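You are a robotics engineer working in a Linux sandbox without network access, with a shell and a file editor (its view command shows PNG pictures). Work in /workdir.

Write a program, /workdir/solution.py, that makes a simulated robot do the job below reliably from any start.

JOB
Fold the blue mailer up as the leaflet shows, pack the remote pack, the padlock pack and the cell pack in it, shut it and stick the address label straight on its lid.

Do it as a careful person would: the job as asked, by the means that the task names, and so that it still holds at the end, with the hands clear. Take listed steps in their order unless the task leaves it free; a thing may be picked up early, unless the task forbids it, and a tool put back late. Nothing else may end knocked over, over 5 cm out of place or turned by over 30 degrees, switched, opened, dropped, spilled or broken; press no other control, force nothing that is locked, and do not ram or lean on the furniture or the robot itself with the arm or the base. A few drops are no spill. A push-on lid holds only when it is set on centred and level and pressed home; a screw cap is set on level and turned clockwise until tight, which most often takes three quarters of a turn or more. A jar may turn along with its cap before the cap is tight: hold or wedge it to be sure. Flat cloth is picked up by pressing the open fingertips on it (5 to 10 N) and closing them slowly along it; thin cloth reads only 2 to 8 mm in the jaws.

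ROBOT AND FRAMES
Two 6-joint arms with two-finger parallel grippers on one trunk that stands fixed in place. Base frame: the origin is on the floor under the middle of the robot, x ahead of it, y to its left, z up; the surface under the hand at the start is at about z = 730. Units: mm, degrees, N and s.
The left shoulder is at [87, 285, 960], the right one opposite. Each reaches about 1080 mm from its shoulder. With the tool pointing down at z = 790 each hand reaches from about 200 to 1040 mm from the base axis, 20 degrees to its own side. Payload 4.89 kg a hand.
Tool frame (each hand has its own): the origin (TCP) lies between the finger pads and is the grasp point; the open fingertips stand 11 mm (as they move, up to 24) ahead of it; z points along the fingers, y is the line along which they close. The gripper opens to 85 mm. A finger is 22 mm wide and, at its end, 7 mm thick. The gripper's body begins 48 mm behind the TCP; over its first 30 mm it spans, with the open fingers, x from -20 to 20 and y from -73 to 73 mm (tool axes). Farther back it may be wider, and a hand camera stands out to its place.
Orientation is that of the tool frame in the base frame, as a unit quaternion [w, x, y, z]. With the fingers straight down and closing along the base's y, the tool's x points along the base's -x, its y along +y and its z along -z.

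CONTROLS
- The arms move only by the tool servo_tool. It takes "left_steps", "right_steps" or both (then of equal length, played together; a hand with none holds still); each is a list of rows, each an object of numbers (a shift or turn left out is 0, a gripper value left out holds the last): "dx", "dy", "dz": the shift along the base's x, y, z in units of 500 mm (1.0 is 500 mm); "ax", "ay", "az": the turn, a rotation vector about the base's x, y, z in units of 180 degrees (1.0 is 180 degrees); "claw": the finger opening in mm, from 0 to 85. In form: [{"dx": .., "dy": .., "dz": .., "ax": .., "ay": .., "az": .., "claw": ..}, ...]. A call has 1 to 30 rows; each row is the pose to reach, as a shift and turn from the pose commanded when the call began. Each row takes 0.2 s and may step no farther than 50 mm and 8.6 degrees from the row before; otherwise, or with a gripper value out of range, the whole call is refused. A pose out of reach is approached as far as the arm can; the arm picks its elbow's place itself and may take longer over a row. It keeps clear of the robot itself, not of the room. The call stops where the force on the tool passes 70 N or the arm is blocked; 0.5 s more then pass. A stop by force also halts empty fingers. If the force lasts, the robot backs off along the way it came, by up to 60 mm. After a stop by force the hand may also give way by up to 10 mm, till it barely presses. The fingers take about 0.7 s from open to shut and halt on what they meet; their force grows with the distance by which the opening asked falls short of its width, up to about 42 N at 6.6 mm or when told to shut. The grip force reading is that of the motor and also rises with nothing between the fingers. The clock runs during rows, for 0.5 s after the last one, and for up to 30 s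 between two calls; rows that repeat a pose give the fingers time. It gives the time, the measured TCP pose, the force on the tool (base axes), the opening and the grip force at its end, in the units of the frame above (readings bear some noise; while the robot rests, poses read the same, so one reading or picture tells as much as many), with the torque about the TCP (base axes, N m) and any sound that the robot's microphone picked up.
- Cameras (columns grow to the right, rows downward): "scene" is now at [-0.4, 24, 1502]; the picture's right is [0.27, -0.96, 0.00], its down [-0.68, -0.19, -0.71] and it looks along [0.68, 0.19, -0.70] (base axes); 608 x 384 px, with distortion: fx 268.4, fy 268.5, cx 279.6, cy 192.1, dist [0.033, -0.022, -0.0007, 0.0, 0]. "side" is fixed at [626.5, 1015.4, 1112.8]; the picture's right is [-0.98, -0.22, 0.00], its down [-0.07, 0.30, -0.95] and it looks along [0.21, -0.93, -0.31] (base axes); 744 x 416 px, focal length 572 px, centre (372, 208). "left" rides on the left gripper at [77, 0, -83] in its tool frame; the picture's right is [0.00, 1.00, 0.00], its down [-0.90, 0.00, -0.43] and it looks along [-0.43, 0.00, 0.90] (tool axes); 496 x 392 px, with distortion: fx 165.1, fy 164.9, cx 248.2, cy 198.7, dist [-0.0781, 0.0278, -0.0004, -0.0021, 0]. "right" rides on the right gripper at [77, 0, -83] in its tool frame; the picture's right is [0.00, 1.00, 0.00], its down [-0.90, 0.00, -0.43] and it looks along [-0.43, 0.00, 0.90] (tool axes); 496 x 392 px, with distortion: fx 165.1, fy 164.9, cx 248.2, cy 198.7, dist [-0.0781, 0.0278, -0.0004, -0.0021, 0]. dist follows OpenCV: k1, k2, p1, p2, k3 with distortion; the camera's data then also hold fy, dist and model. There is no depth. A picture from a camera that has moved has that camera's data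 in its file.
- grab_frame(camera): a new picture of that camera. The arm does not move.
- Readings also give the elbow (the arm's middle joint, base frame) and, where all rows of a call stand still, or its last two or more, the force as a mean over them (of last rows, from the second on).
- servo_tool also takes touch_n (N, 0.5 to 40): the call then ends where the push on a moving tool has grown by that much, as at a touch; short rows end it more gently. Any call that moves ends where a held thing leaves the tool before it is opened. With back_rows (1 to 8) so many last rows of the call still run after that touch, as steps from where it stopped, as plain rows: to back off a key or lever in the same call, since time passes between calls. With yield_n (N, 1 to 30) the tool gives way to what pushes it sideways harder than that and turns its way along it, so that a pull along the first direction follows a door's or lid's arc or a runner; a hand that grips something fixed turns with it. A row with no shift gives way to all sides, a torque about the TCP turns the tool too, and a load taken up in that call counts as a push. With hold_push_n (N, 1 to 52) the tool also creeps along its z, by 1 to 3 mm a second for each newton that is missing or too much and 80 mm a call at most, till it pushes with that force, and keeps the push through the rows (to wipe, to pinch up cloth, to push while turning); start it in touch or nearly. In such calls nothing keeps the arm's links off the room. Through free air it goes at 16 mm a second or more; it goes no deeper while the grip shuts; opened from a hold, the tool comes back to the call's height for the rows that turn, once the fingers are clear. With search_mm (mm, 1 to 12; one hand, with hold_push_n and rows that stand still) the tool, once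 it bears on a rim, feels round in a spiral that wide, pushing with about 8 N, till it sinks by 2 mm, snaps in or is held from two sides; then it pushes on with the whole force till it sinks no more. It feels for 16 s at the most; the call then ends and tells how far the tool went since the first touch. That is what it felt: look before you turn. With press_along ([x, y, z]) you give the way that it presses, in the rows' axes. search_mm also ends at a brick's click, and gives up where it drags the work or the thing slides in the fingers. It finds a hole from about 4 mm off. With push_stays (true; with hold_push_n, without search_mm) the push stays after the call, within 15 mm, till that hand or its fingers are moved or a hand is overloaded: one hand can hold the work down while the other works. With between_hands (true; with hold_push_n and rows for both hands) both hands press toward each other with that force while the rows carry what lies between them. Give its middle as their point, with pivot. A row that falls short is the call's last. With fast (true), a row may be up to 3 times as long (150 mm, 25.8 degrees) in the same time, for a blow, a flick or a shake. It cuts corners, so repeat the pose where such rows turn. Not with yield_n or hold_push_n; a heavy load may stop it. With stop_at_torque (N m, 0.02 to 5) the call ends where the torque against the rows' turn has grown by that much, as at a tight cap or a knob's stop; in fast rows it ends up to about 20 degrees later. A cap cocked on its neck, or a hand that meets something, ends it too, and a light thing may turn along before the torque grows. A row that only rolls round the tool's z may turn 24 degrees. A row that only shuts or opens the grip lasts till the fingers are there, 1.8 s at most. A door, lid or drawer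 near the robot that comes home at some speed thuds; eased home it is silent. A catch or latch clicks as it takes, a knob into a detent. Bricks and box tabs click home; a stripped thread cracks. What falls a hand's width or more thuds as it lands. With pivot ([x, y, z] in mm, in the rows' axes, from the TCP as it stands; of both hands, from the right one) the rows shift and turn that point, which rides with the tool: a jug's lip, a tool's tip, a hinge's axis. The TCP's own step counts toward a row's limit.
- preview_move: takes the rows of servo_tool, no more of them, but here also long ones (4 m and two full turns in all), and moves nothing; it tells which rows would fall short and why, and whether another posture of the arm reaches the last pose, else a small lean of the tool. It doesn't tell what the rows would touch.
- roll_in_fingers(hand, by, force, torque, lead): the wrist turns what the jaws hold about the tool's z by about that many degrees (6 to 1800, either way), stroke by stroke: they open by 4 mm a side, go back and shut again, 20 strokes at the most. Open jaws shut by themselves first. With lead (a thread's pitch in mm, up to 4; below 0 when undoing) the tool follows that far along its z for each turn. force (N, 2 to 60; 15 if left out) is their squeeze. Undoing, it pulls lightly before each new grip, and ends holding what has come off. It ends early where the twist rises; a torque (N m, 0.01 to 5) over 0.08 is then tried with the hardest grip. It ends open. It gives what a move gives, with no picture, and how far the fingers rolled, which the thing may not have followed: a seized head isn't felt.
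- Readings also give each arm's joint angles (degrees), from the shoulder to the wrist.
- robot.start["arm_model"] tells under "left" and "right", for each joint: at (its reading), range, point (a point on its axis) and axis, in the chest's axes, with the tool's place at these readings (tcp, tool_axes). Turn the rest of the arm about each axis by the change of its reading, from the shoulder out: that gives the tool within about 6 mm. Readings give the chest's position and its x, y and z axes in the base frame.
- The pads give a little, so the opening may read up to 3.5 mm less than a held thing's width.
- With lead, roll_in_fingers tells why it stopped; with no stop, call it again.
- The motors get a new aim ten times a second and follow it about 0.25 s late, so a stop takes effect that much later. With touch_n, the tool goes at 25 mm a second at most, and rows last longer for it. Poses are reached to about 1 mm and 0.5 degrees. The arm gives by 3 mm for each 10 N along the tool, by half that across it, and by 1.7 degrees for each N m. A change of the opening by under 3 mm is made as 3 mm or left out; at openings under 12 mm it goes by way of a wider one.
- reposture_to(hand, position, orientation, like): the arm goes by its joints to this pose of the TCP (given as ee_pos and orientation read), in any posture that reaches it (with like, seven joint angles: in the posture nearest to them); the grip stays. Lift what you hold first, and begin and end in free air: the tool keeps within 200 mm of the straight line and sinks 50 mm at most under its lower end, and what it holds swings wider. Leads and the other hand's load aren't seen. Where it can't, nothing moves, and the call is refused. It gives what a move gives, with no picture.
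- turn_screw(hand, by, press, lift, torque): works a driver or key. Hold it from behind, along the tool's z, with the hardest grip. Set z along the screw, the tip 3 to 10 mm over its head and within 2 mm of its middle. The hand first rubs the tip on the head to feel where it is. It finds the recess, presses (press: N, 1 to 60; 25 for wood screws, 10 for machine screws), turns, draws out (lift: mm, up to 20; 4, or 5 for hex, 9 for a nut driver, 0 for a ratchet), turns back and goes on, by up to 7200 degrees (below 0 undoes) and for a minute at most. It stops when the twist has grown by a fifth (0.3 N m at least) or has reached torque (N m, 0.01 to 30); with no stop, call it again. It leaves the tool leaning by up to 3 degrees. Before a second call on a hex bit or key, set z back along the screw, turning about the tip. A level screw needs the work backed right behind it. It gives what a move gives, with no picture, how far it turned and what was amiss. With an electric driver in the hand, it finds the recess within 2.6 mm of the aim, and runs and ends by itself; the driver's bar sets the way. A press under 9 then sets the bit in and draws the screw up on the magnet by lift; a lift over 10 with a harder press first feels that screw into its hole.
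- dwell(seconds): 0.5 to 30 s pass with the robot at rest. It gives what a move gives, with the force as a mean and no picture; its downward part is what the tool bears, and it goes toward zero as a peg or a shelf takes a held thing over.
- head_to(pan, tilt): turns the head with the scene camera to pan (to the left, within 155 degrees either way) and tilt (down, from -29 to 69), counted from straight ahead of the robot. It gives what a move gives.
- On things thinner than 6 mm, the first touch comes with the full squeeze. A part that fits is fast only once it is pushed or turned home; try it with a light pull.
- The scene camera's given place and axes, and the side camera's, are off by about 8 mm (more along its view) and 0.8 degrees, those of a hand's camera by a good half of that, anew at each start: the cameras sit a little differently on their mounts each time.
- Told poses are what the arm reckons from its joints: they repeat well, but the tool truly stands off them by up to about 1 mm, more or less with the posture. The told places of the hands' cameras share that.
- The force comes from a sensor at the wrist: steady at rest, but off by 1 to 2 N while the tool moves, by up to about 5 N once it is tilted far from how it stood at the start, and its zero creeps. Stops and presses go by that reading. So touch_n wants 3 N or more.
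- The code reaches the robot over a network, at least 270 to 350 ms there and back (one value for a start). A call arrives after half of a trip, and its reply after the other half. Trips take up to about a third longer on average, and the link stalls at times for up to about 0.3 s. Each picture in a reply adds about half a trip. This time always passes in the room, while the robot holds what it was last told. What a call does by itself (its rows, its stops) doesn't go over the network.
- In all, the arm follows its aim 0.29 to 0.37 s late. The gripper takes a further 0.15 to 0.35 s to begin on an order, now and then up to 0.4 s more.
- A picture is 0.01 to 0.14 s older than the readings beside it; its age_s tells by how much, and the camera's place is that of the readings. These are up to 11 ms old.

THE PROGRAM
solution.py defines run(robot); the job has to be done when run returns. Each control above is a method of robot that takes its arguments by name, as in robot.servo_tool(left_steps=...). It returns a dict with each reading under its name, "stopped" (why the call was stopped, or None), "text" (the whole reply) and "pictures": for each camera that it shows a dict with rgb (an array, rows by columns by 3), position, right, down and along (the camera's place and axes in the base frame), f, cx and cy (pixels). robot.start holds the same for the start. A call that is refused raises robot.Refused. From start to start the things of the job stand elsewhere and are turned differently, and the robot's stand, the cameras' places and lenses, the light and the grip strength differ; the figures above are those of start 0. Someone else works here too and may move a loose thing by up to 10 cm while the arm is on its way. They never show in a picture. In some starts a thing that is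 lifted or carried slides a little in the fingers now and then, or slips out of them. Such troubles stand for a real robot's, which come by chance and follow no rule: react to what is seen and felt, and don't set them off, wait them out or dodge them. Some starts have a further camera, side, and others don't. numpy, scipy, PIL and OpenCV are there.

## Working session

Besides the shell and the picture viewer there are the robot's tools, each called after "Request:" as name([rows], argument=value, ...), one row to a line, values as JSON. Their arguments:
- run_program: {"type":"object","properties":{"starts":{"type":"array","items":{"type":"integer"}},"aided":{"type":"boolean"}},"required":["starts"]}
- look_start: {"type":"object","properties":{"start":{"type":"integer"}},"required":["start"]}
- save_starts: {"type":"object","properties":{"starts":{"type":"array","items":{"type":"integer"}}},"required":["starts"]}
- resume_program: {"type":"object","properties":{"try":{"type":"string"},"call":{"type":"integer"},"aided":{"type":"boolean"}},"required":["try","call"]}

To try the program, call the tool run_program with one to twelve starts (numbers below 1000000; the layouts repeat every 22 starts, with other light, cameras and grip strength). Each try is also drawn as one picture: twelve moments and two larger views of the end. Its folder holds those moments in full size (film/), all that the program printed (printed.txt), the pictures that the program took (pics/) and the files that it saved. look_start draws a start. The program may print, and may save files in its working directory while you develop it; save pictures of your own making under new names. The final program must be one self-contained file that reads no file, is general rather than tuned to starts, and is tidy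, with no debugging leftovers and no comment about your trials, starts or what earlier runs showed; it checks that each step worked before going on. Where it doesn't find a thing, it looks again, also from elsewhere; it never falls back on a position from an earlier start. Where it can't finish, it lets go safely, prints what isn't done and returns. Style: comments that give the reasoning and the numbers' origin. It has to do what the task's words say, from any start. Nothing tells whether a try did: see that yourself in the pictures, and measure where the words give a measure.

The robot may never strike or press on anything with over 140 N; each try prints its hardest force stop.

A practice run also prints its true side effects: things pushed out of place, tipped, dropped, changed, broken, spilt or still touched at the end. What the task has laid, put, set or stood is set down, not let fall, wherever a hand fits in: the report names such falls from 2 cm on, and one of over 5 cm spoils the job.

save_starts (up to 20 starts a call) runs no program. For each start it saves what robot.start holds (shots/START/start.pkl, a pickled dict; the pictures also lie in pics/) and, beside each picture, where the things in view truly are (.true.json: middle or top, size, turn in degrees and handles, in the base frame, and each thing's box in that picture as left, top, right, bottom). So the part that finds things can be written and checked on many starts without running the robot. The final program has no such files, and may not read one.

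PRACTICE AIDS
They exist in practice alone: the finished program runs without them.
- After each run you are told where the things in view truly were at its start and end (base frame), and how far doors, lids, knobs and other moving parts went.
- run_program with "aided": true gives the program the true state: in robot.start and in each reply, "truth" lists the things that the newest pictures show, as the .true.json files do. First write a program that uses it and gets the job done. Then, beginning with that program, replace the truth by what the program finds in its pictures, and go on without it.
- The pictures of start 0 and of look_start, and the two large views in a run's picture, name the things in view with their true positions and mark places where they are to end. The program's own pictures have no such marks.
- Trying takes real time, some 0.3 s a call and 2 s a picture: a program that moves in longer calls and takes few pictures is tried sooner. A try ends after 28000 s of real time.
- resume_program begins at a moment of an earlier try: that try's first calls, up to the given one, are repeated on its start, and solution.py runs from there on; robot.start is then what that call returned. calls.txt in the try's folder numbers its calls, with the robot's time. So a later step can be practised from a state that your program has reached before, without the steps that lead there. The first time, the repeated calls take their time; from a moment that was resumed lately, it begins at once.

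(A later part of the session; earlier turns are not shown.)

```bash
cd /workdir; cat w/sim.py; echo ----; cat w/lg; echo ----; cat w/fl; echo ---; cat w/vt.py; ls runs
```

```text
"""My own stand-in for planning: mailer + two floating grippers, arms only by IK."""
import mujoco, numpy as np, cv2
from scipy.spatial.transform import Rotation as Rot
A=lambda *x: np.array(x,float)
def ik(h,p,R):
    s=1 if h=='left' else -1; z=R[:,2]; W3=np.array(p)-242*z; c=A(60,420*s,960); d=W3-c; r=np.hypot(*d[:2])
    psi=np.arctan2(d[1],d[0])+s*np.arcsin(134/r); f=A(np.cos(psi),np.sin(psi),0); n=A(-f[1],f[0],0)
    a6=np.cross(z,n); sn=np.linalg.norm(a6); a6/=sn; W2=W3-100*a6; e=W2-c; x,y=e@f,e[2]; D=np.hypot(x,y)
    slack=817.3-D; D=min(D,817.2); t=np.arctan2(y,x)+np.arccos((425**2+D*D-392.3**2)/(2*425*D))
    E=c+425*(f*np.cos(t)+A(0,0,np.sin(t))); m=-s*n; W1=W2-127*m
    q7=np.degrees(np.arctan2(np.cross(a6,-R[:,0])@z,a6@-R[:,0]))
    q4=180-np.degrees(np.arccos((425**2+392.3**2-D*D)/(2*425*392.3))); q5=90-np.degrees(t)+q4+np.degrees(np.arctan2(a6[2],a6@f))
    caps=dict(upper=(c+138*m,E+138*m,56),elbow=(E-45*m,E+190*m,58),fore=(E+7*m,W1,42),w1=(W1-45*m,W2,41),w2=(W2-50*a6,W3,40),w3=(W3-50*z,W3+100*z,40),grip=(W3+100*z,W3+150*z,40))
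    cam=np.array(p)+R@A(80,0,-92); caps['cam']=(cam-R[:,1]*8,cam+R[:,1]*8,24)
    return slack,sn,q7,caps,q5
def segd(a,b,c,d):
    t=np.linspace(0,1,25)[:,None]; P=a+(b-a)*t; e=d-c; k=np.clip((P-c)@e/(e@e),0,1)[:,None]
    return np.linalg.norm(P-c-k*e,axis=1).min()
def armgap(cl,cr):
    return min((segd(a[0],a[1],b[0],b[1])-a[2]-b[2],i,j) for i,a in cl.items() for j,b in cr.items() if i not in('upper','elbow') or j not in('upper','elbow'))
PAN={}
def build(x,y,yaw,edge=610):
    meshes=[]
    def mesh(name,poly,rgb='.25 .42 .65 1',t=1.5):
        v=' '.join(f'{a/1e3} {b/1e3} {z/1e3}' for a,b in poly for z in(-t,t)); meshes.append(f'<mesh name="{name}" vertex="{v}"/>')
        return f'<geom name="{name}" type="mesh" mesh="{name}" class="card" rgba="{rgb}"/>'
    def body(name,pos,axis,L,poly,kids='',rgb='.25 .42 .65 1'):
        PAN[name]=L
        return f'<body name="{name}" pos="{pos[0]/1e3} {pos[1]/1e3} 0"><joint name="{name}" axis="{axis}" damping="{L*6e-6}" frictionloss="{L*4e-5}" armature="2e-5" stiffness="1" {'range="-100 100" solreflimit=".003 1" solimplimit=".99 .999 .001"' if 'top' in name else ''}/>{mesh(name,poly,rgb)}{kids}</body>'
    rect=lambda a,b,c,d:[(a,c),(b,c),(b,d),(a,d)]
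    def sides(f): return ''.join(f(s,'left' if s>0 else 'right') for s in(1,-1))
    ear=lambda k,nm:sides(lambda s,n:body(f'{n} {nm} ear',(0,s*89.8),f'{s} 0 0',57,[(k*a,s*b) for a,b in[(3.6,0),(3.2,42),(5,46),(43,46),(58.2,22),(58.5,0)]],rgb='.2 .6 .6 1'))
    front=body('front wall',(-51.4,0),'0 1 0',180,rect(-62,0,-89.8,89.8),ear(-1,'front'))
    wings=sides(lambda s,n:body(f'{n} lid wing',(0,s*81.8),f'{s} 0 0',93,[(a,s*b) for a,b in[(2,0),(5,14),(14,29),(28,43),(46.5,53.5),(76,53.5),(95,0)]],rgb='.5 .4 .7 1'))
    tuck=body('tuck',(99,0),'0 -1 0',154,[(0,-77),(40,-77),(53,-71),(59,-57),(59,57),(53,71),(40,77),(0,77)],rgb='.5 .4 .7 1')
    back=body('back wall',(51.4,0),'0 -1 0',180,rect(0,62.4,-89.8,89.8),ear(1,'back')+body('lid',(62.4,0),'0 -1 0',164,rect(0,100.5,-81.8,81.8),wings+tuck,'.35 .5 .8 1'))
    def side(s,n):
        inner=body(f'{n} inner wall',(0,s*6.6),f'{s} 0 0',97,[(-48.7,0),(48.7,0),(45,s*61.2),(-45,s*61.2)],rgb='.4 .6 .85 1')
        top=body(f'{n} wall top',(0,s*63),f'{s} 0 0',97,rect(-48.7,48.7,0,s*6.6),inner)
        return body(f'{n} outer wall',(0,s*93.4),f'{s} 0 0',105,rect(-52.5,52.5,0,s*63),top)
    mail=f'<body name="base" pos="{x/1e3} {y/1e3} .7315" euler="0 0 {yaw}"><freejoint/>{mesh("base",rect(-51.4,51.4,-93.4,93.4))}{front}{back}{sides(side)}</body>'
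    def grip(h):
        def fing(s):
            e=f'euler="0 0 {0 if s>0 else 180}"'; n=f'{h}{s}'
            return f'''<body {e} gravcomp="1"><body pos="0 .0132 -.0775" gravcomp="1"><joint name="{n}a" class="f"/><geom class="g" name="{n}link" type="box" size=".0195 .005 .030" pos="0 .0185 .022" euler="-40 0 0"/>
            <body pos="0 .037 .044" gravcomp="1"><joint name="{n}b" class="f"/><geom class="g" name="{n}fol" type="box" size=".0135 .013 .006" pos="0 .009 -.003" euler="-20 0 0"/>
            <geom class="g" name="{n}pad" type="box" size=".011 .0035 .01875" pos="0 -.0042 .02575" rgba=".6 .6 .6 1"/></body></body>
            <body pos="0 .0306 -.0835" gravcomp="1"><joint name="{n}c" class="f"/><geom class="g" name="{n}drv" type="box" size=".009 .02 .006" pos="0 .016 -.002"/><geom class="g" name="{n}cpl" type="box" size=".0135 .006 .027" pos="0 .0346 .0197" euler="-7 0 0"/></body></body>'''
        return f'''<body name="m{h}" mocap="true"/><body name="{h}" gravcomp="1"><freejoint name="{h}"/><inertial pos="0 0 0" mass="1" diaginertia=".006 .006 .006"/>
        <body gravcomp="1"><geom class="g" name="{h}palm" type="box" size=".02 .04 .014" pos="0 0 -.076"/></body><body gravcomp="1"><geom class="g" name="{h}body" type="cylinder" size=".039 .045" pos="0 0 -.127"/></body><body gravcomp="1"><geom class="g" name="{h}w3" type="cylinder" size=".04 .06" pos="0 0 -.232" rgba=".6 .8 .9 1"/></body>
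        <body gravcomp="1"><geom class="g" name="{h}cam" type="box" size=".021 .021 .012" pos=".082 0 -.094" euler="0 -25.5 0" rgba=".5 .1 .1 1"/></body><body gravcomp="1"><geom class="g" name="{h}brk" type="capsule" size=".007" fromto=".035 0 -.135 .08 0 -.105"/></body>{fing(1)}{fing(-1)}</body>'''
    act=''.join(f'<position joint="{h}{s}{j}" kp="{60 if j=="b" else 25}" kv=".2" forcerange="{"-9 9" if j=="b" else "-2.3 2.3"}"/>' for h in('left','right') for s in(1,-1) for j in 'ac')
    eq=''.join(f'<joint joint1="{h}{s}b" joint2="{h}{s}a" polycoef="0 -1 0 0 0" solref=".003 1" solimp=".99 .999 .001"/>' for h in('left','right') for s in(1,-1))
    return f'''<mujoco><option timestep=".001" integrator="implicitfast" cone="elliptic" impratio="10"/>
    <default><geom solref=".003 1" solimp=".97 .995 .001"/><default class="card"><geom density="160" friction=".37" contype="1" conaffinity="7"/></default>
    <default class="g"><geom rgba=".25 .25 .25 1" friction=".55" contype="2" conaffinity="4" mass=".02"/></default><default class="f"><joint axis="1 0 0" armature=".003" damping=".05"/></default></default>
    <asset>{"".join(meshes)}</asset><worldbody><geom name="table" type="box" size=".3 .7 .015" pos="{edge/1e3+.3} -.1 .715" rgba=".8 .68 .5 1" friction=".37" contype="4" conaffinity="0"/>{mail}{grip("left")}{grip("right")}</worldbody>
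    <contact>{"".join(f'<exclude body1="{n} outer wall" body2="{n} inner wall"/>' for n in("left","right"))}</contact><equality>{eq}</equality><actuator>{act}</actuator></mujoco>'''
def wang(w): return np.arctan2(37,44)-np.arcsin((37-(85-w)/2)/57.5)
class Fake:
    class Refused(Exception): pass
    def __init__(s,x=690,y=200,yaw=0,edge=610,angles={},quiet=False):
        s.m=m=mujoco.MjModel.from_xml_string(build(x,y,yaw,edge)); s.d=d=mujoco.MjData(m); s.t=0; s.shots=[]; s.notes=[]
        s.names=list(PAN); s.qa=np.array([m.joint(n).qposadr[0] for n in s.names]); s.ji=np.array([m.joint(n).id for n in s.names]); s.L=np.array([PAN[n] for n in s.names])
        s.mx=np.zeros(len(s.qa)); s.mn=s.mx.copy(); s.latch={}; s.free=0
        for n,(a,mx) in angles.items(): i=s.names.index(n); d.qpos[s.qa[i]]=np.radians(a); s.mx[i]=mx
        s.cmd={'left':[A(540,400,1000),np.diag([-1.,1,-1]),85.],'right':[A(560,-100,1000),np.diag([-1.,1,-1]),85.]}
        s.aim={h:[v[0].copy(),v[1].copy(),v[2]] for h,v in s.cmd.items()}
        for h,v in s.cmd.items(): d.joint(h).qpos[:]=[*v[0]/1e3,0,0,1,0]
        s.F={h:np.zeros(3) for h in s.cmd}; mujoco.mj_forward(m,d); s.reset(); s.run(0.3); s.start=s.read()
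    def reset(s): s.worst={'gap':(999,),'slack':(999,),'sing':(9,),'q7':0,'q5':0}; s.touch={}
    def crease(s):
        q=np.degrees(s.d.qpos[s.qa]); s.mx=np.maximum(s.mx,q); s.mn=np.minimum(s.mn,q)
        rest=lambda a:np.interp(a,[0,8,22,55,87,136,180],[0,0,7,25,43,75,102])
        s.cr=getattr(s,'cr',0*q)+(q>s.mx-3)*(.055*s.mx-getattr(s,'cr',0*q))*.004/8; r=rest(s.mx)-rest(-s.mn)+s.cr; big=np.maximum(s.mx,-s.mn); M=np.interp(big,[0,8,14,40,180],[0,.13,.18,.16,.17])*s.L/180
        k=np.where(big<8,.13/8*s.L/180,M/np.maximum(big-rest(big),1))
        for n,v in s.latch.items(): i=s.names.index(n); r[i]=v; k[i]=.1
        s.m.qpos_spring[s.qa]=np.radians(r); s.m.jnt_stiffness[s.ji]=np.degrees(k)
        for n in('left','right'):
            a=[q[s.names.index(f'{n} {x}')] for x in('outer wall','wall top','inner wall')]
            if abs(a[0]-90)<5 and abs(sum(a)-270)<4 and f'{n} outer wall' not in s.latch:
                s.notes.append('click'); s.latch.update({f'{n} {x}':90 for x in('outer wall','wall top','inner wall')})
        for n in('front wall','back wall'):
            if n not in s.latch and 'right outer wall' in s.latch and q[s.names.index(n)]>88.5 and (n!='front wall' or s.free): s.notes.append('click'); s.latch[n]=89
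        s.free=getattr(s,'free',0) or ('right outer wall' in s.latch and q[s.names.index('front wall')]<86)
    def pose(s,h): b=s.d.body(h); return b.xpos*1e3,b.xmat.reshape(3,3).copy()
    def run(s,T,frm=None):
        m,d=s.m,s.d; n=int(round(T/.004)); rv={h:Rot.from_matrix(s.cmd[h][1]@frm[h][1].T).as_rotvec() for h in frm or{}}
        Q=np.zeros(4);q0=np.zeros(4);dq=np.zeros(4);e=np.zeros(3);Qs={}
        for h in s.cmd:
            R=Rot.from_rotvec(np.outer(np.arange(1,n+1)/n,rv[h]))*Rot.from_matrix(frm[h][1]) if h in rv else Rot.from_matrix(np.tile(s.cmd[h][1],(n,1,1)))
            Qs[h]=R.as_quat()[:,[3,0,1,2]]
        for i in range(n):
            for k,(h,(p,R,w)) in enumerate(s.cmd.items()):
                if h in rv: p=frm[h][0]+(p-frm[h][0])*(i+1)/n
                b=d.body(h); j=d.joint(h); Rb=b.xmat.reshape(3,3); err=p/1e3-b.xpos; z=Rb[:,2]
                F=6700*err-3400*z*(z@err)-130*j.qvel[:3]; mujoco.mju_subQuat(e,Qs[h][i],b.xquat)
                d.xfrc_applied[b.id]=np.r_[F,Rb@(34*e-.8*j.qvel[3:])]; s.F[h]=-F
                s.aim[h][2]+=np.clip(w-s.aim[h][2],-.5,.5); d.ctrl[4*k:4*k+4]=wang(s.aim[h][2])
            s.crease(); mujoco.mj_step(m,d,4)
        s.t+=T; f=np.zeros(6)
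        for i,c in enumerate(d.contact):
            a,b=m.geom(c.geom1).name,m.geom(c.geom2).name
            if (a[-3:] in('pad','fol','ink','cpl','drv','alm','ody','cam','brk','tw3'))!=(b[-3:] in('pad','fol','ink','cpl','drv','alm','ody','cam','brk','tw3')):
                mujoco.mj_contactForce(m,d,i,f); key='~'.join(sorted((a,b))).replace('left','L').replace('right','R').replace('-1','').replace('1','').replace(' ',''); s.touch[key]=max(s.touch.get(key,0),f[0])
        K={h:ik(h,*s.cmd[h][:2]) for h in s.cmd}
        s.worst['gap']=min(s.worst['gap'],armgap(K['left'][3],K['right'][3]))
        if np.linalg.norm(s.cmd['left'][0]-s.cmd['right'][0])<300:
            if not hasattr(s,'G'):
                s.G=[[g for g in range(m.ngeom) if m.geom(g).name.startswith(h) and ' ' not in m.geom(g).name] for h in s.cmd]; s.GP={}
                for g in s.G[0]+s.G[1]:
                    z=m.geom_size[g]; t=m.geom_type[g]
                    if t==6: P=np.array(np.meshgrid(*[np.linspace(-x,x,max(2,int(x/.008)+1)) for x in z])).reshape(3,-1).T
                    else: P=np.array([(z[0]*np.cos(a),z[0]*np.sin(a),h) for a in np.arange(16)*np.pi/8 for h in np.linspace(-z[1],z[1],6)])
                    s.GP[g]=P
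            from scipy.spatial import cKDTree
            W=[[(s.GP[g]@d.geom_xmat[g].reshape(3,3).T+d.geom_xpos[g],g) for g in G] for G in s.G]
            P=[np.vstack([w[0] for w in x]) for x in W]; I=[np.concatenate([[w[1]]*len(w[0]) for w in x]) for x in W]
            D,j=cKDTree(P[1]).query(P[0]); i=D.argmin()
            s.worst['gap']=min(s.worst['gap'],(1e3*D[i]-4,m.geom(I[0][i]).name,m.geom(I[1][j[i]]).name))
        for h in K: s.worst['q5']=max(s.worst['q5'],K[h][4]); s.worst['q7']=max(s.worst['q7'],abs(K[h][2])); s.worst['slack']=min(s.worst['slack'],(K[h][0],h)); s.worst['sing']=min(s.worst['sing'],(K[h][1],h))
    def read(s,stopped=None):
        r=dict(stopped=stopped,time_s=s.t,text='\n'.join('sound '+n for n in s.notes),pictures={}); s.notes=[]
        for h in s.cmd:
            p,R=s.pose(h); r[h+'_ee_pos']=list(p); r[h+'_orientation']=list(s.d.body(h).xquat); r[h+'_contact_force']=list(s.F[h])
            r[h+'_grip_width']=sum(42.5-37+57.5*np.sin(np.arctan2(37,44)-s.d.joint(f'{h}{k}a').qpos[0]) for k in(1,-1))
        p,R=s.pose('base')
        r['truth']=[dict(name='blue mailer',centre=list(p),yaw=np.degrees(np.arctan2(R[1,0],R[0,0]))-90,tilt=round(np.degrees(np.arccos(min(1,R[2,2])))))]+[dict(name='blue mailer '+n,now=np.degrees(s.d.qpos[a])) for n,a in zip(s.names,s.qa)]
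        return r
    def report(s):
        w=s.worst; o=f" gap{w['gap'][0]:.0f}{w['gap'][1:]}"*bool(w['gap'][0]<30)+f" slack{w['slack'][0]:.0f}{w['slack'][1][0] if len(w['slack'])>1 else ''}"*bool(w['slack'][0]<40)+f" sing{w['sing'][0]:.2f}"*bool(w['sing'][0]<.4)
        o+=f" q5={w['q5']:.0f}"*bool(w['q5']>258)+f" q7={w['q7']:.0f}"*bool(w['q7']>150)+' '+' '.join(f'{k}:{v:.0f}' for k,v in s.touch.items() if v>.3); s.reset(); return o
    def servo_tool(s,left_steps=None,right_steps=None,touch_n=None,**kw):
        S={h:v for h,v in(('left',left_steps),('right',right_steps)) if v}; c0={h:list(s.cmd[h]) for h in S}; F0={h:s.F[h].copy() for h in S}
        for i in range(len(next(iter(S.values())))):
            new={}
            for h,v in S.items():
                r=v[i]; new[h]=[c0[h][0]+500*A(*(r.get(k,0) for k in('dx','dy','dz'))),Rot.from_rotvec(np.pi*A(*(r.get(k,0) for k in('ax','ay','az')))).as_matrix()@c0[h][1],r.get('claw',s.cmd[h][2])]
            n=max(1,int(max(np.linalg.norm(new[h][0]-s.cmd[h][0]) for h in S)/1)) if touch_n else 1; old={h:list(s.cmd[h]) for h in S}
            for j in range(1,n+1):
                frm={h:list(s.cmd[h]) for h in S}
                for h in S: s.cmd[h]=[old[h][0]+(new[h][0]-old[h][0])*j/n,*new[h][1:]]
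                s.run(.2 if n==1 else .04,frm)
                if touch_n and any(np.linalg.norm(s.F[h]-F0[h])>touch_n+3.3 for h in S):
                    for h in s.cmd: s.cmd[h][0]=s.pose(h)[0]
                    s.run(.3); return s.read('stopped in touch')
        s.run(.3); return s.read()
    def dwell(s,seconds):
        s.run(min(seconds,.5)); q=np.degrees(s.d.qpos[s.qa]); s.cr+=(q>s.mx-3)*(.055*s.mx-s.cr)*(1-np.exp(-seconds/8)); s.run(.2); return s.read()
    def save(s,b,f):
        import pickle; pickle.dump((s.d.qpos.copy(),s.mx,s.mn,s.latch,s.free,s.cmd,s.aim,s.cr,{k:v for k,v in b.__dict__.items() if k!='r'}),open(f,'wb'))
    def load(s,b,f):
        import pickle; s.d.qpos[:],s.mx,s.mn,s.latch,s.free,s.cmd,s.aim,s.cr,D=pickle.load(open(f,'rb')); b.__dict__.update(D); mujoco.mj_forward(s.m,s.d); s.run(.2); s.reset()
    def view(s,az,el,ctr=None,W=400,H=330,span=420):
        ctr=s.pose('base')[0]+A(0,0,60) if ctr is None else ctr; a,e=np.radians([az,el]); f=-A(np.cos(a)*np.cos(e),np.sin(a)*np.cos(e),np.sin(e)); r=np.cross(f,[0,0,1]); r/=np.linalg.norm(r); dn=np.cross(f,r)
        X,Y=np.meshgrid((np.arange(W)-W/2)*span/W,(np.arange(H)-H/2)*span/W); V=f*1500+X[...,None]*r+Y[...,None]*dn; V/=np.linalg.norm(V,axis=2,keepdims=True)
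        g=np.zeros(W*H,np.int32); D=np.zeros(W*H); N=np.zeros((W*H,3)); o=(ctr-1500*f)/1e3; V=V.reshape(-1,3)
        for i in range(W*H): mujoco.mj_ray(s.m,s.d,o,V[i],None,1,-1,g[i:i+1],N[i])
        sh=.55+.45*np.abs(N.reshape(-1,3)@(A(.3,.5,.8))); im=np.where(g[:,None]<0,1,s.m.geom_rgba[g,:3]*sh[:,None]).reshape(H,W,3); g=g.reshape(H,W)
        im[1:,1:][(g[1:,1:]!=g[:-1,1:])|(g[1:,1:]!=g[1:,:-1])]*=.4
        return (np.clip(im,0,1)[...,::-1]*255).astype(np.uint8)
    def grab_frame(s,camera): return dict(s.read(),pictures={camera:None})
    def snap(s,tag,views=((150,25),)):
        for v in views:
            im=s.view(*v).copy(); cv2.putText(im,tag,(4,14),0,.5,(0,0,200)); s.shots.append(im)
    def sheet(s,f='/workdir/w/m.jpg',cols=4):
        I=s.shots+[s.shots[0]*0]*(-len(s.shots)%cols); cv2.imwrite(f,np.vstack([np.hstack(I[i:i+cols]) for i in range(0,len(I),cols)]))
----
#!/bin/bash
D=$(/workdir/w/last ${1:-1}); echo $D; sed -E 's/the force on the tool changed.*asked[^M]*/touch /' $D/log.txt; tail -8 $D/printed.txt | cut -c1-300
----
#!/bin/bash
sed -E 's/ [LR][IOT]=(89|90|91)//g; s/ [LR][bf]E=(88|89|90|91)//g; s/ [bf]=(89|90|91) / /g; s/ [bf]=(89|90|91) / /g; s/[LR](outer|inner|front)wall~[LR]pad:[0-9]+//g; s/the force on the tool changed.*asked[^M]*/touch /' | cut -c1-220
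---
import sys,json,glob,time; import numpy as np,cv2
np.set_printoptions(precision=2,suppress=True,linewidth=200)
for f in sorted(glob.glob('/workdir/p/[0-9]*.py')): exec(open(f).read())
def pic(f):
    c=json.load(open(f.replace('.png','.json'))); c['rgb']=cv2.imread(f)[:,:,::-1].copy(); return c
def truth(n):
    T={}
    for f in glob.glob(f'/workdir/shots/{n%22}/pics/*.true.json'):
        d=json.load(open(f)); d=d if isinstance(d,list) else d['things']
        for t in d: T[t['name']]=t
    return T
def overlay(view,things,k=2):
    im=cv2.resize(np.uint8(view.rgb)[:,:,::-1],None,fx=k,fy=k,interpolation=cv2.INTER_CUBIC)
    for shape,state in things:
        i,xy,n=view.silhouette(shape.faces(state))
        for p in xy: cv2.circle(im,(int((p[0]+.5)*k),int((p[1]+.5)*k)),1,(0,0,255),-1)
    return im
def sheet(I,cols,f='/workdir/w/m.jpg'):
    h=max(i.shape[0] for i in I); w=max(i.shape[1] for i in I)
    I=[cv2.copyMakeBorder(i,0,h-i.shape[0],0,w-i.shape[1],0) for i in I]; I=I+[I[0]*0]*(-len(I)%cols)
    cv2.imwrite(f,np.vstack([np.hstack(I[i:i+cols]) for i in range(0,len(I),cols)]))
fs=lambda s:' '.join(f'{k if isinstance(k,str) else k[0]+"LR"[k[1]<0]}={v:.1f}' for k,v in s.items())
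import pickle
def survey(n):
    V,T=pickle.load(open(f'/workdir/runs/030_start{n}/views.pk','rb')); M={'left':np.zeros(6),'right':np.zeros(6)}
    return [(t,View(c,p,M[c])) for t,c,p in V],T,M
SV=(3,7,10,11,14,17,19,21)

def crop(v,shape,st,k=4,r=45):
    c=v.project(placed(st)[1]+(0,0,8)); im=overlay(v,[(shape,st)],k); return cv2.getRectSubPix(im,(2*r*k,int(1.5*r*k)),tuple(map(float,(c+.5)*k)))
003_start2
004_start2
005_start2
006_start2
007_start2
008_start2
009_start2
010_start2
011_start2
012_start2
013_start2
014_start2
015_start2
016_start2
017_start2
018_start2
019_start2
020_start2
021_start2
022_start2
023_start2
024_start2
025_start1
025_start12
025_start18
025_start20
025_start7
026_start2
027_start2
028_start2
029_start13
029_start19
029_start8
029_start9
030_start10
030_start11
030_start14
030_start17
030_start19
030_start21
030_start3
030_start7
```

```bash
cd /workdir; ls runs/028_start2 runs/027_start2 runs/029_start8; cat runs/026_start2/log.txt | w/fl; echo; cat runs/027_start2/log.txt | w/fl; echo; cat runs/028_start2/log.txt | w/fl
```

```text
runs/027_start2:
calls.txt
film
film.png
log.txt
printed.txt
solution.py
text.txt

runs/028_start2:
calls.txt
film
film.png
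log.txt
pics
printed.txt
solution.py
text.txt

runs/029_start8:
calls.txt
film
film.png
log.txt
pics
printed.txt
solution.py
text.txt
#0 start L(-50,34,49)F(0,2,11)w4 R(15,-161,45)F(0,1,-1)w0 M(2,1,1)y-1 RfE=92 b=70 f=89
#1 lifted L(-84,34,62)F(-1,-3,-1)w3 R(-14,-249,8)F(-1,0,4)w0 M(3,1,23)y-1 t7 RfE=92 f=36
#2 under L(-84,34,62)F(-1,-3,-1)w3 R(-15,-209,7)F(0,-1,0)w0 M(3,1,24)y-1 t6 RO=3 RfE=92 f=36
#3 lower L(-48,34,46)F(3,-2,17)w4 R(-15,-208,13)F(0,0,-1)w0 M(7,1,1)y0 RI=5 RO=10 RT=6 RfE=92 b=70 f=86
#4 up L(-48,34,46)F(4,-3,17)w4 R(0,-99,108)F(0,0,0)w0 M(7,1,1)y0 RI=6 RO=84 RT=7 RfE=92 b=70 f=87
#5 sideoff L(-48,34,46)F(4,-3,17)w4 R(1,-230,65)F(-1,1,-1)w0 M(7,1,1)y0 RO=39 RfE=92 b=70 f=87
#7 nudge L(-49,34,46)F(2,-2,16)w4 R(53,-103,112)F(2,0,0)w0 M(5,1,2)y-1 t1 RO=39 RlidW=10 b=93 f=88 lid=6
#8 nudgeoff L(-49,34,46)F(3,-1,16)w4 R(74,-199,111)F(0,0,0)w0 M(5,1,1)y-1 RfE=92 b=81 f=88
#10 up L(-49,34,46)F(3,0,15)w4 R(0,-99,108)F(0,-1,0)w0 M(5,1,1)y-1 RI=3 RO=86 RT=4 RfE=92 b=81 f=87
#11 open L(-49,34,46)F(3,0,15)w4 R(0,-119,84)F(0,-1,0)w68 M(5,1,1)y-1 RI=3 RO=87 RT=4 RfE=92 b=81 f=87
#12 x50 L(-49,34,46)F(3,-1,16)w4 R(0,-76,73)F(0,-2,0)w68 M(5,1,1)y-1 RI=13 RT=36 RfE=92 f=87
#13 two L(-49,34,46)F(3,0,15)w4 R(0,-72,68)F(0,-1,1)w69 M(5,1,1)y-1 RI=13 RT=45 RfE=92 b=81 f=87
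#14   (left) L(-49,34,46)F(0,-1,0)w4 R(0,-73,34)F(-2,1,2)w42 STOP:stopped in row 14 (right hand): the held thing left the tool M(4,1,2)y-1 RI=57 RT=77 RfE=92 b=82 f=88
#15 x135 L(-49,34,46)F(1,-2,1)w3 R(0,-74,33)F(-1,2,1)w42 M(4,1,2)y-1 RI=58 RT=78 RfE=92 b=82 f=88
#16 down L(-49,34,46)F(1,-1,1)w3 R(0,-78,9)F(0,1,1)w35 M(4,2,2)y-1 RI=75 RT=82 RfE=92 b=81 f=89
#17 w28 L(-49,35,46)F(1,-1,2)w3 R(0,-81,9)F(-1,1,-1)w28 M(4,1,2)y-1 RI=81 RT=82 b=82 f=89
#18 w22 L(-49,35,46)F(0,-1,0)w3 R(0,-84,9)F(1,2,0)w23 M(3,1,2)y-1 RT=78 b=82 f=89
#19 w16 L(-49,34,46)F(1,-4,1)w3 R(0,-86,9)F(-1,3,0)w17 M(4,1,2)y-1 RI=99 RT=74 b=82 f=89
#20 w10 L(-49,34,46)F(1,-2,-1)w3 R(0,-90,9)F(-1,3,2)w9 M(4,1,2)y-1 RI=110 RT=70 b=81 f=89
#21 w0 L(-49,34,46)F(1,-3,1)w3 R(0,-90,9)F(-1,4,0)w9 M(4,1,2)y-1 RI=110 RT=71 b=81 f=89
#23 open L(-49,35,46)F(0,-1,1)w3 R(0,-90,9)F(0,1,0)w30 M(4,1,2)y-1 RI=108 RT=71 b=81 f=89
#24 away L(-49,35,46)F(0,-1,1)w3 R(0,-90,85)F(0,1,0)w30 M(4,1,2)y-1 RI=108 RT=71 f=89
#26 top L(-49,35,46)F(1,-1,-1)w3 R(0,-87,67)F(-3,0,13)w0 M(4,1,2)y-1 RI=103 RT=76 f=89
#27 off L(-49,35,46)F(0,-1,1)w3 R(0,-89,85)F(0,0,-1)w0 M(4,1,2)y-1 RI=105 RT=74 f=89
#29 nudge L(-49,35,46)F(-1,0,2)w3 R(53,-105,112)F(2,-1,0)w0 M(2,1,2)y-1 t1 RI=105 RT=74 RlidW=9 lid=6
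#30 nudgeoff L(-49,35,46)F(0,-1,2)w3 R(74,-200,111)F(0,1,0)w0 M(3,1,2)y-1 RT=74 f=89
#31 f93 L(-48,35,46)F(-2,-2,9)w4 R(74,-200,110)F(0,0,0)w0 M(3,1,1)y-1 RT=74 b=82 f=91
#34 wpinch L(-50,34,46)F(2,-4,7)w3 R(-5,-90,31)F(-1,3,0)w10 M(3,1,2)y-1 RI=106 RT=75 b=82 f=88
#35 frel L(-52,36,43)F(0,-1,0)w36 R(-5,-91,31)F(0,1,-1)w10 M(3,0,2)y-1 RI=106 RT=75 b=82 f=82
#38 bear90 L(24,92,32)F(0,-1,0)w0 R(-5,-90,31)F(-1,-1,-1)w10 M(2,1,2)y-1 LbE=96 RI=106 RT=74
#39 bear L(39,60,31)F(-1,-3,0)w0 R(-5,-91,31)F(1,0,-1)w10 M(3,1,2)y-1 LbE=163 RI=106 RT=74 b=82
#40 bearoff L(16,160,57)F(-1,-3,0)w0 R(-5,-90,31)F(0,0,-1)w10 M(3,1,2)y-1 LbE=86 RI=106 RT=74
#42 fear90 L(-24,92,31)F(0,-1,0)w0 R(-5,-90,32)F(1,-1,-2)w10 M(4,0,2)y-2 LbE=86 LfE=95 RI=106 RT=74
#43 fear L(-38,60,31)F(2,-1,0)w0 R(-5,-90,32)F(-1,0,-1)w10 M(2,1,2)y-1 LbE=86 LfE=170 RI=106 RT=74 f=81
#44 fearoff L(-16,161,56)F(1,-3,-1)w0 R(-5,-90,32)F(-1,1,-1)w10 M(3,1,2)y-1 RI=106 RT=74
#45 lifted L(0,249,6)F(0,-2,0)w0 R(-5,-91,66)F(-1,0,-2)w10 M(2,0,36)y-1 RI=107 RT=73 b=82 f=81
#46 under L(0,209,6)F(0,-2,-1)w0 R(-5,-91,66)F(0,1,-1)w9 M(2,0,36)y-1 RI=107 RT=73 f=81
#47 lower L(0,209,13)F(1,-2,-1)w0 R(-5,-91,32)F(0,0,-2)w9 M(3,0,2)y-1 LI=5 LO=10 LT=6 RI=106 RT=74 f=81
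#48 up L(0,100,107)F(0,-1,0)w0 R(-5,-91,32)F(0,-1,-1)w9 M(3,0,2)y-1 LI=6 LO=84 LT=7 RI=107 RT=74
#49 open L(0,121,83)F(0,-2,0)w68 R(-5,-91,32)F(-1,-1,0)w9 M(3,0,2)y-1 LI=4 LO=85 LT=5 RI=107 RT=73
#50 x50 L(0,77,72)F(0,0,1)w68 R(-5,-91,32)F(-2,-2,2)w9 M(3,0,2)y-1 LI=13 LO=92 LT=33 LbE=103 LfE=102 RI=107 RT=73
#51 two L(0,73,67)F(-1,-1,1)w68 R(-5,-91,32)F(-1,-1,-1)w9 M(3,0,2)y-1 LI=13 LO=92 LT=43 LbE=102 LfE=102 RI=107 RT=73
#52 x135 L(0,75,33)F(0,0,2)w42 R(-5,-91,32)F(1,0,-1)w9 M(3,0,2)y-1 LI=54 LT=80 LbE=92 LfE=93 RI=107 RT=73
#53 down L(0,79,9)F(0,1,1)w33 R(-5,-91,32)F(0,0,-1)w9 M(3,0,2)y-1 LI=77 LT=80 LbE=93 LfE=93 RI=107 RT=73
#54 w28 L(0,81,8)F(-1,2,1)w27 R(-5,-91,32)F(-1,-2,0)w9 M(3,0,2)y-1 LI=83 LT=80 LbE=92 LfE=92 RI=107 RT=73
#55 w22 L(0,85,8)F(-1,1,1)w21 R(-5,-91,32)F(0,0,-1)w9 M(3,0,2)y-1 LT=80 RI=107 RT=73
#56   (left) L(1,87,8)F(-1,1,0)w16 R(-5,-91,32)F(-1,-1,-1)w9 STOP:stopped in row 3 (left hand): the held thing left the tool;  M(3,0,2)y-1 LI=109 LT=70 RI=108 RT=73
#57 w16 L(0,87,8)F(0,1,-1)w16 R(-5,-91,32)F(-1,-2,-1)w9 M(2,0,2)y-1 LI=109 LT=70 RI=108 RT=73
#58 w10 L(0,90,9)F(-1,1,-1)w11 R(-5,-91,32)F(0,-1,-1)w9 M(3,0,2)y-1 LI=109 LT=69 RI=108 RT=73
#59 w0 L(0,90,9)F(-1,2,0)w9 R(-5,-91,32)F(0,-2,-1)w9 M(3,0,2)y-1 LI=110 LT=70 RI=108 RT=73
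#61 open L(0,90,10)F(0,-1,0)w30 R(-5,-90,32)F(0,1,-2)w9 M(3,1,2)y-1 LI=102 LT=66 RI=108 RT=72
#62 away L(0,90,85)F(0,0,0)w30 R(-5,-91,32)F(-1,1,-2)w9 M(3,0,2)y-1 LI=64 LT=45 LbE=86 LfE=87 RI=108 RT=72
#64 top L(1,87,66)F(0,0,12)w0 R(-5,-91,32)F(-2,0,-1)w9 M(3,0,2)y-1 LI=75 LO=32 LbE=85 LfE=87 RI=108 RT=72
#65 off L(0,88,85)F(0,0,0)w0 R(-5,-91,32)F(-1,0,-1)w9 M(3,0,2)y-1 LI=64 LT=45 LbE=85 LfE=87 RI=109 RT=72

#0 start L(-49,34,46)F(0,-1,1)w3 R(0,-90,85)F(0,1,0)w30 M(4,1,2)y-1 RI=108 RT=71 b=81 f=89
#2 top60 L(-49,34,46)F(1,0,-1)w3 R(1,-87,67)F(-3,-1,11)w0 M(4,1,2)y-1 RI=103 RT=76 b=82 f=89
#3 top57 L(-49,34,46)F(0,0,-1)w3 R(1,-87,66)F(-2,1,15)w0 M(4,1,2)y-1 RI=100 RT=79 b=82 f=89
#4 top54 L(-49,34,46)F(1,0,-1)w3 R(1,-87,66)F(-3,0,21)w0 |heard: click M(4,1,2)y-1 RI=97 RT=82 b=82 f=89
#5 off L(-49,35,46)F(0,-1,0)w3 R(0,-88,85)F(0,1,-1)w0 M(3,2,2)y-1 RI=96 RT=84 b=88 f=89
#7 nudge L(-49,35,46)F(-2,0,0)w3 R(53,-104,113)F(1,-1,0)w0 M(2,1,2)y-1 t1 RI=96 RT=84 RlidW=8 lid=5
#8 nudgeoff L(-49,34,46)F(0,-1,0)w3 R(75,-201,111)F(0,1,0)w0 M(3,1,2)y-1 RT=84 f=90
#9 f93 L(-48,35,46)F(-1,-2,7)w4 R(74,-200,111)F(0,1,0)w0 M(3,2,1)y-1 RT=84 f=91
#12 wpinch L(-51,35,46)F(1,-2,7)w3 R(-5,-90,32)F(-1,2,-1)w10 M(2,1,2)y-1 RI=97 RT=83 f=89
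#13 frel L(-52,35,43)F(0,-1,0)w36 R(-5,-90,32)F(0,0,-1)w10 M(2,1,2)y-1 RI=97 RT=83 f=89
#16 bear90 L(24,92,32)F(0,-1,0)w0 R(-5,-90,32)F(0,-1,-1)w10 M(1,1,2)y-1 LbE=96 RI=97 RT=83
#17 bear L(38,60,32)F(-2,-2,-1)w0 R(-5,-90,32)F(1,-1,-1)w10 M(3,0,2)y-2 LbE=172 RI=97 RT=83 b=90
#18 bearoff L(16,160,57)F(0,-3,-1)w0 R(-5,-90,32)F(0,0,-1)w10 M(2,1,2)y-1 RI=97 RT=83
#20 fear90 L(-24,92,31)F(0,-1,0)w0 R(-5,-90,32)F(0,-1,0)w10 M(3,0,2)y-2 LfE=97 RI=97 RT=83
#21 fear L(-38,60,31)F(3,-1,0)w0 R(-6,-90,32)F(-3,-2,0)w10 M(-1,1,2)y0 LfE=172 RI=97 RT=83 f=88
#22 fearoff L(-16,160,57)F(1,-2,-1)w0 R(-5,-90,32)F(0,0,-1)w10 M(2,1,2)y-1 LfE=92 RI=97 RT=83 f=88
#23 lifted L(0,249,7)F(0,-3,0)w0 R(-5,-91,67)F(-1,0,-2)w10 M(2,0,36)y-1 RI=97 RT=83 f=88
#24 under L(0,209,7)F(0,-2,0)w0 R(-5,-91,67)F(0,0,-1)w10 M(2,0,35)y-1 RI=97 RT=83 f=88
#25 lower L(0,208,13)F(0,-2,-1)w0 R(-5,-90,32)F(0,0,0)w10 M(2,1,3)y-1 t1 LI=5 LO=10 LT=5 RI=97 RT=83 f=88
#26 up L(0,100,107)F(0,-1,-1)w0 R(-5,-90,32)F(0,0,0)w10 M(2,1,2)y-1 LI=6 LO=84 LT=6 LfE=92 RI=97 RT=83
#27 open L(0,121,84)F(0,-2,0)w68 R(-5,-90,32)F(0,-1,-1)w10 M(2,1,2)y-1 LI=4 LO=86 LT=5 LfE=92 RI=97 RT=83
#28 x50 L(0,77,73)F(0,0,0)w68 R(-5,-91,32)F(-1,-2,-1)w10 M(2,0,2)y-1 LI=13 LT=35 LfE=92 RI=97 RT=83
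#29 two L(0,73,68)F(1,-1,1)w68 R(-5,-90,32)F(0,-1,-1)w10 M(2,1,2)y-1 LI=13 LT=45 LfE=92 RI=97 RT=83
#30 x135 L(0,74,34)F(0,1,2)w42 R(-4,-90,32)F(0,-1,-1)w10 M(3,0,2)y-2 LI=32 LT=99 RI=98 RT=83
#31 down L(0,78,9)F(0,-1,2)w34 R(-5,-90,32)F(0,0,-1)w10 M(3,1,2)y-1 LI=56 LT=99 RI=98 RT=83
#32 w26 L(0,82,9)F(0,0,1)w28 R(-5,-90,32)F(0,0,-1)w10 M(3,0,2)y-1 LI=76 LT=86 RI=98 RT=83
#33 w18 L(0,86,8)F(0,1,1)w18 R(-5,-91,32)F(0,-1,-1)w10 M(3,0,2)y-1 LI=97 LT=74 RI=98 RT=83
#34   (left) L(0,90,9)F(0,0,0)w13 R(-5,-90,32)F(0,0,0)w10 STOP:stopped in row 3 (left hand): the held thing left the tool;  M(3,1,2)y-1 LI=100 LT=79 RI=98 RT=83
#35 w10 L(0,90,9)F(-1,0,0)w10 R(-4,-90,32)F(0,-1,0)w10 M(3,0,2)y-1 LI=100 LT=80 RI=98 RT=83
#36 w0 L(0,91,9)F(-1,1,1)w9 R(-5,-90,32)F(0,-1,0)w10 |heard: click M(3,0,2)y-1 LI=100 LT=81 RI=98 RT=83
#38 open L(0,90,9)F(0,-1,0)w30 R(-4,-90,32)F(0,1,-1)w10 M(3,1,2)y-1 LI=98 LT=81 RI=98 RT=83
#39 away L(0,90,85)F(0,0,-1)w30 R(-5,-90,32)F(0,0,-1)w10 M(2,1,2)y-1 LI=98 LT=81 RI=98 RT=83
#41 top60 L(1,88,65)F(-3,-1,11)w0 R(-5,-90,32)F(1,0,-1)w10 M(2,1,2)y-1 RI=98 RT=83
#42 top57 L(1,88,65)F(-2,-2,16)w0 R(-5,-90,32)F(1,1,0)w10 M(2,1,2)y-1 LI=84 LT=95 RI=98 RT=83
#43 top54 L(1,88,65)F(-3,-2,21)w0 R(-5,-90,33)F(0,1,-1)w10 M(2,1,2)y-1 LI=84 LT=95 RI=98 RT=83
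#44 top51 L(1,88,65)F(-5,-2,28)w0 R(-5,-90,33)F(1,1,0)w10 M(2,1,2)y-1 LI=84 LT=95 RI=98 RT=83
#45 off L(0,88,85)F(-1,0,0)w0 R(-5,-90,32)F(-1,0,-2)w10 M(2,1,2)y-1 LI=84 LT=95 RI=98 RT=82

#0 start L(0,87,85)F(-1,0,0)w0 R(-4,-91,32)F(-1,0,-2)w10 M(2,0,2)y-1 LI=84 LT=95 RI=98 RT=82
#3 tpinch L(51,25,192)F(1,-1,0)w3 R(-5,-91,32)F(-1,0,-1)w10 M(2,0,2)y-1 RI=98 RT=82 f=89
#4 tuck L(95,24,136)F(-2,-4,3)w3 R(-5,-91,32)F(-2,1,-1)w10 STOP:stopped in row 22 (left hand): the arm was blocked; the comm M(2,-1,2)y-1 RI=98 RT=82 b=88 lid=-41 tuckflap=134
#6 tease L(52,25,172)F(0,-5,5)w3 R(-5,-91,32)F(-2,1,-1)w10 M(2,0,2)y-1 RI=98 RT=82 lid=-16 tuckflap=81
#7 topen L(52,25,169)F(-2,-4,0)w40 R(-5,-91,32)F(-1,0,-1)w10 M(2,0,2)y-1 RI=98 RT=82 lid=-17 tuckflap=77
#8 toff L(-9,25,198)F(-1,-4,-1)w40 R(-5,-91,32)F(0,0,-1)w10 M(2,0,2)y-1 RI=98 RT=82 lid=-17 tuckflap=77
#12 wing90 L(61,89,115)F(1,-1,0)w60 R(-5,-91,32)F(0,-2,0)w10 M(2,-1,3)y-1 t1 LT=95 LlidW=85 RI=98 RT=82 f=90
#13 wing130 L(69,59,113)F(0,-1,0)w60 R(-5,-91,32)F(0,-1,0)w10 M(3,-1,2)y-2 t1 LT=95 LlidW=132 RI=98 RT=82 lid=-17 tuckflap=77
#14 wing150 L(59,57,115)F(1,-3,0)w17 R(-5,-91,32)F(-1,0,-1)w10 M(2,0,2)y-1 LT=95 LlidW=154 RI=98 RT=82 lid=-15 tuckflap=77
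#16 wingoff L(79,177,172)F(0,-3,0)w60 R(-5,-91,32)F(-1,1,-1)w10 M(2,-1,2)y-1 LlidW=88 RI=98 RT=82 lid=-18
#18 fpinch L(-50,40,40)F(0,-1,0)w3 R(-5,-91,32)F(-1,0,-1)w10 M(1,0,2)y-1 LI=84 LT=95 RI=99 RT=82 f=90
#20 wrel L(-51,40,40)F(0,-1,0)w3 R(-5,-90,97)F(0,0,-2)w36 M(1,0,2)y-1 LI=84 LT=95 RI=99 RT=81 f=90
#22 wing90 L(-51,40,40)F(-1,0,0)w3 R(60,-89,115)F(1,-1,-1)w60 M(1,0,2)y-1 LI=84 LT=95 RT=81 RlidW=90 lid=-14
#23 wing130 L(-51,40,40)F(0,0,0)w3 R(68,-59,113)F(-1,-2,0)w60 M(1,1,2)y0 LI=84 LT=95 RT=81 RlidW=132 lid=-17 tuckflap=77
#24 wing150 L(-51,40,40)F(0,0,0)w3 R(58,-57,116)F(-1,-1,0)w21 M(1,0,2)y-1 LI=85 LT=95 RT=81 RlidW=148 lid=-17 tuckflap=76
#26 wingoff L(-51,40,40)F(-1,-1,0)w3 R(78,-177,173)F(-1,0,-1)w61 M(1,0,2)y-1 LI=85 LT=95 LlidW=87 RlidW=84 lid=-18
#28 foff L(-89,70,149)F(0,-1,0)w24 R(78,-177,173)F(-1,0,-1)w61 M(1,0,2)y-1 LI=85 LT=95 LlidW=87 RT=81 RlidW=84 tuckflap=76
#31 s10 L(67,0,163)F(0,1,2)w55 R(78,-177,173)F(0,0,-1)w61 M(1,1,2)y-1 LT=95 LlidW=87 RI=99 RT=81 RlidW=84 lid=-7 tuckflap=99
#32 s20 L(19,0,144)F(0,0,2)w50 R(78,-177,173)F(0,0,-1)w61 M(1,1,1)y-1 LI=85 LT=95 LlidW=87 RI=99 RT=81 RlidW=84 lid=14 tuckflap=103
#33 s50 L(-14,0,98)F(-1,0,5)w44 R(78,-177,173)F(0,1,-1)w61 M(0,1,1)y-1 LI=85 LT=95 LlidW=88 RI=99 RT=81 RlidW=88 lid=46 tuckflap=116
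#34 s64 L(-25,0,83)F(-1,-1,3)w38 R(78,-177,173)F(0,0,-1)w61 M(-2,0,1)y-1 LT=95 LlidW=88 RI=99 RT=81 RlidW=88 lid=62 tuckflap=117
#36 s77 L(-31,0,75)F(-2,0,2)w38 R(78,-177,173)F(-1,0,-1)w61 M(-1,1,1)y-1 LT=95 LlidW=89 RI=99 RT=81 lid=75 tuckflap=102
#38 sopen L(-42,0,72)F(-1,-1,2)w61 R(78,-177,173)F(0,1,-1)w61 M(-3,0,1)y-1 LT=95 LlidW=89 RI=99 RT=81 lid=74 tuckflap=102
#39 s88 L(-47,0,68)F(0,0,3)w61 R(78,-177,173)F(0,0,-1)w61 M(-6,1,1)y-1 LT=95 LlidW=89 RI=99 RT=81 lid=86 tuckflap=93
#40 s92 L(-47,0,63)F(-1,1,4)w61 R(78,-177,173)F(0,0,-1)w61 M(-6,1,1)y-1 LT=95 LlidW=89 RI=99 RT=81 lid=92 tuckflap=88
#41 soff L(-47,0,114)F(0,0,-1)w61 R(78,-177,173)F(-1,0,-1)w61 M(-6,1,1)y-1 LT=95 LlidW=89 RI=99 RT=81 lid=92 tuckflap=88
```

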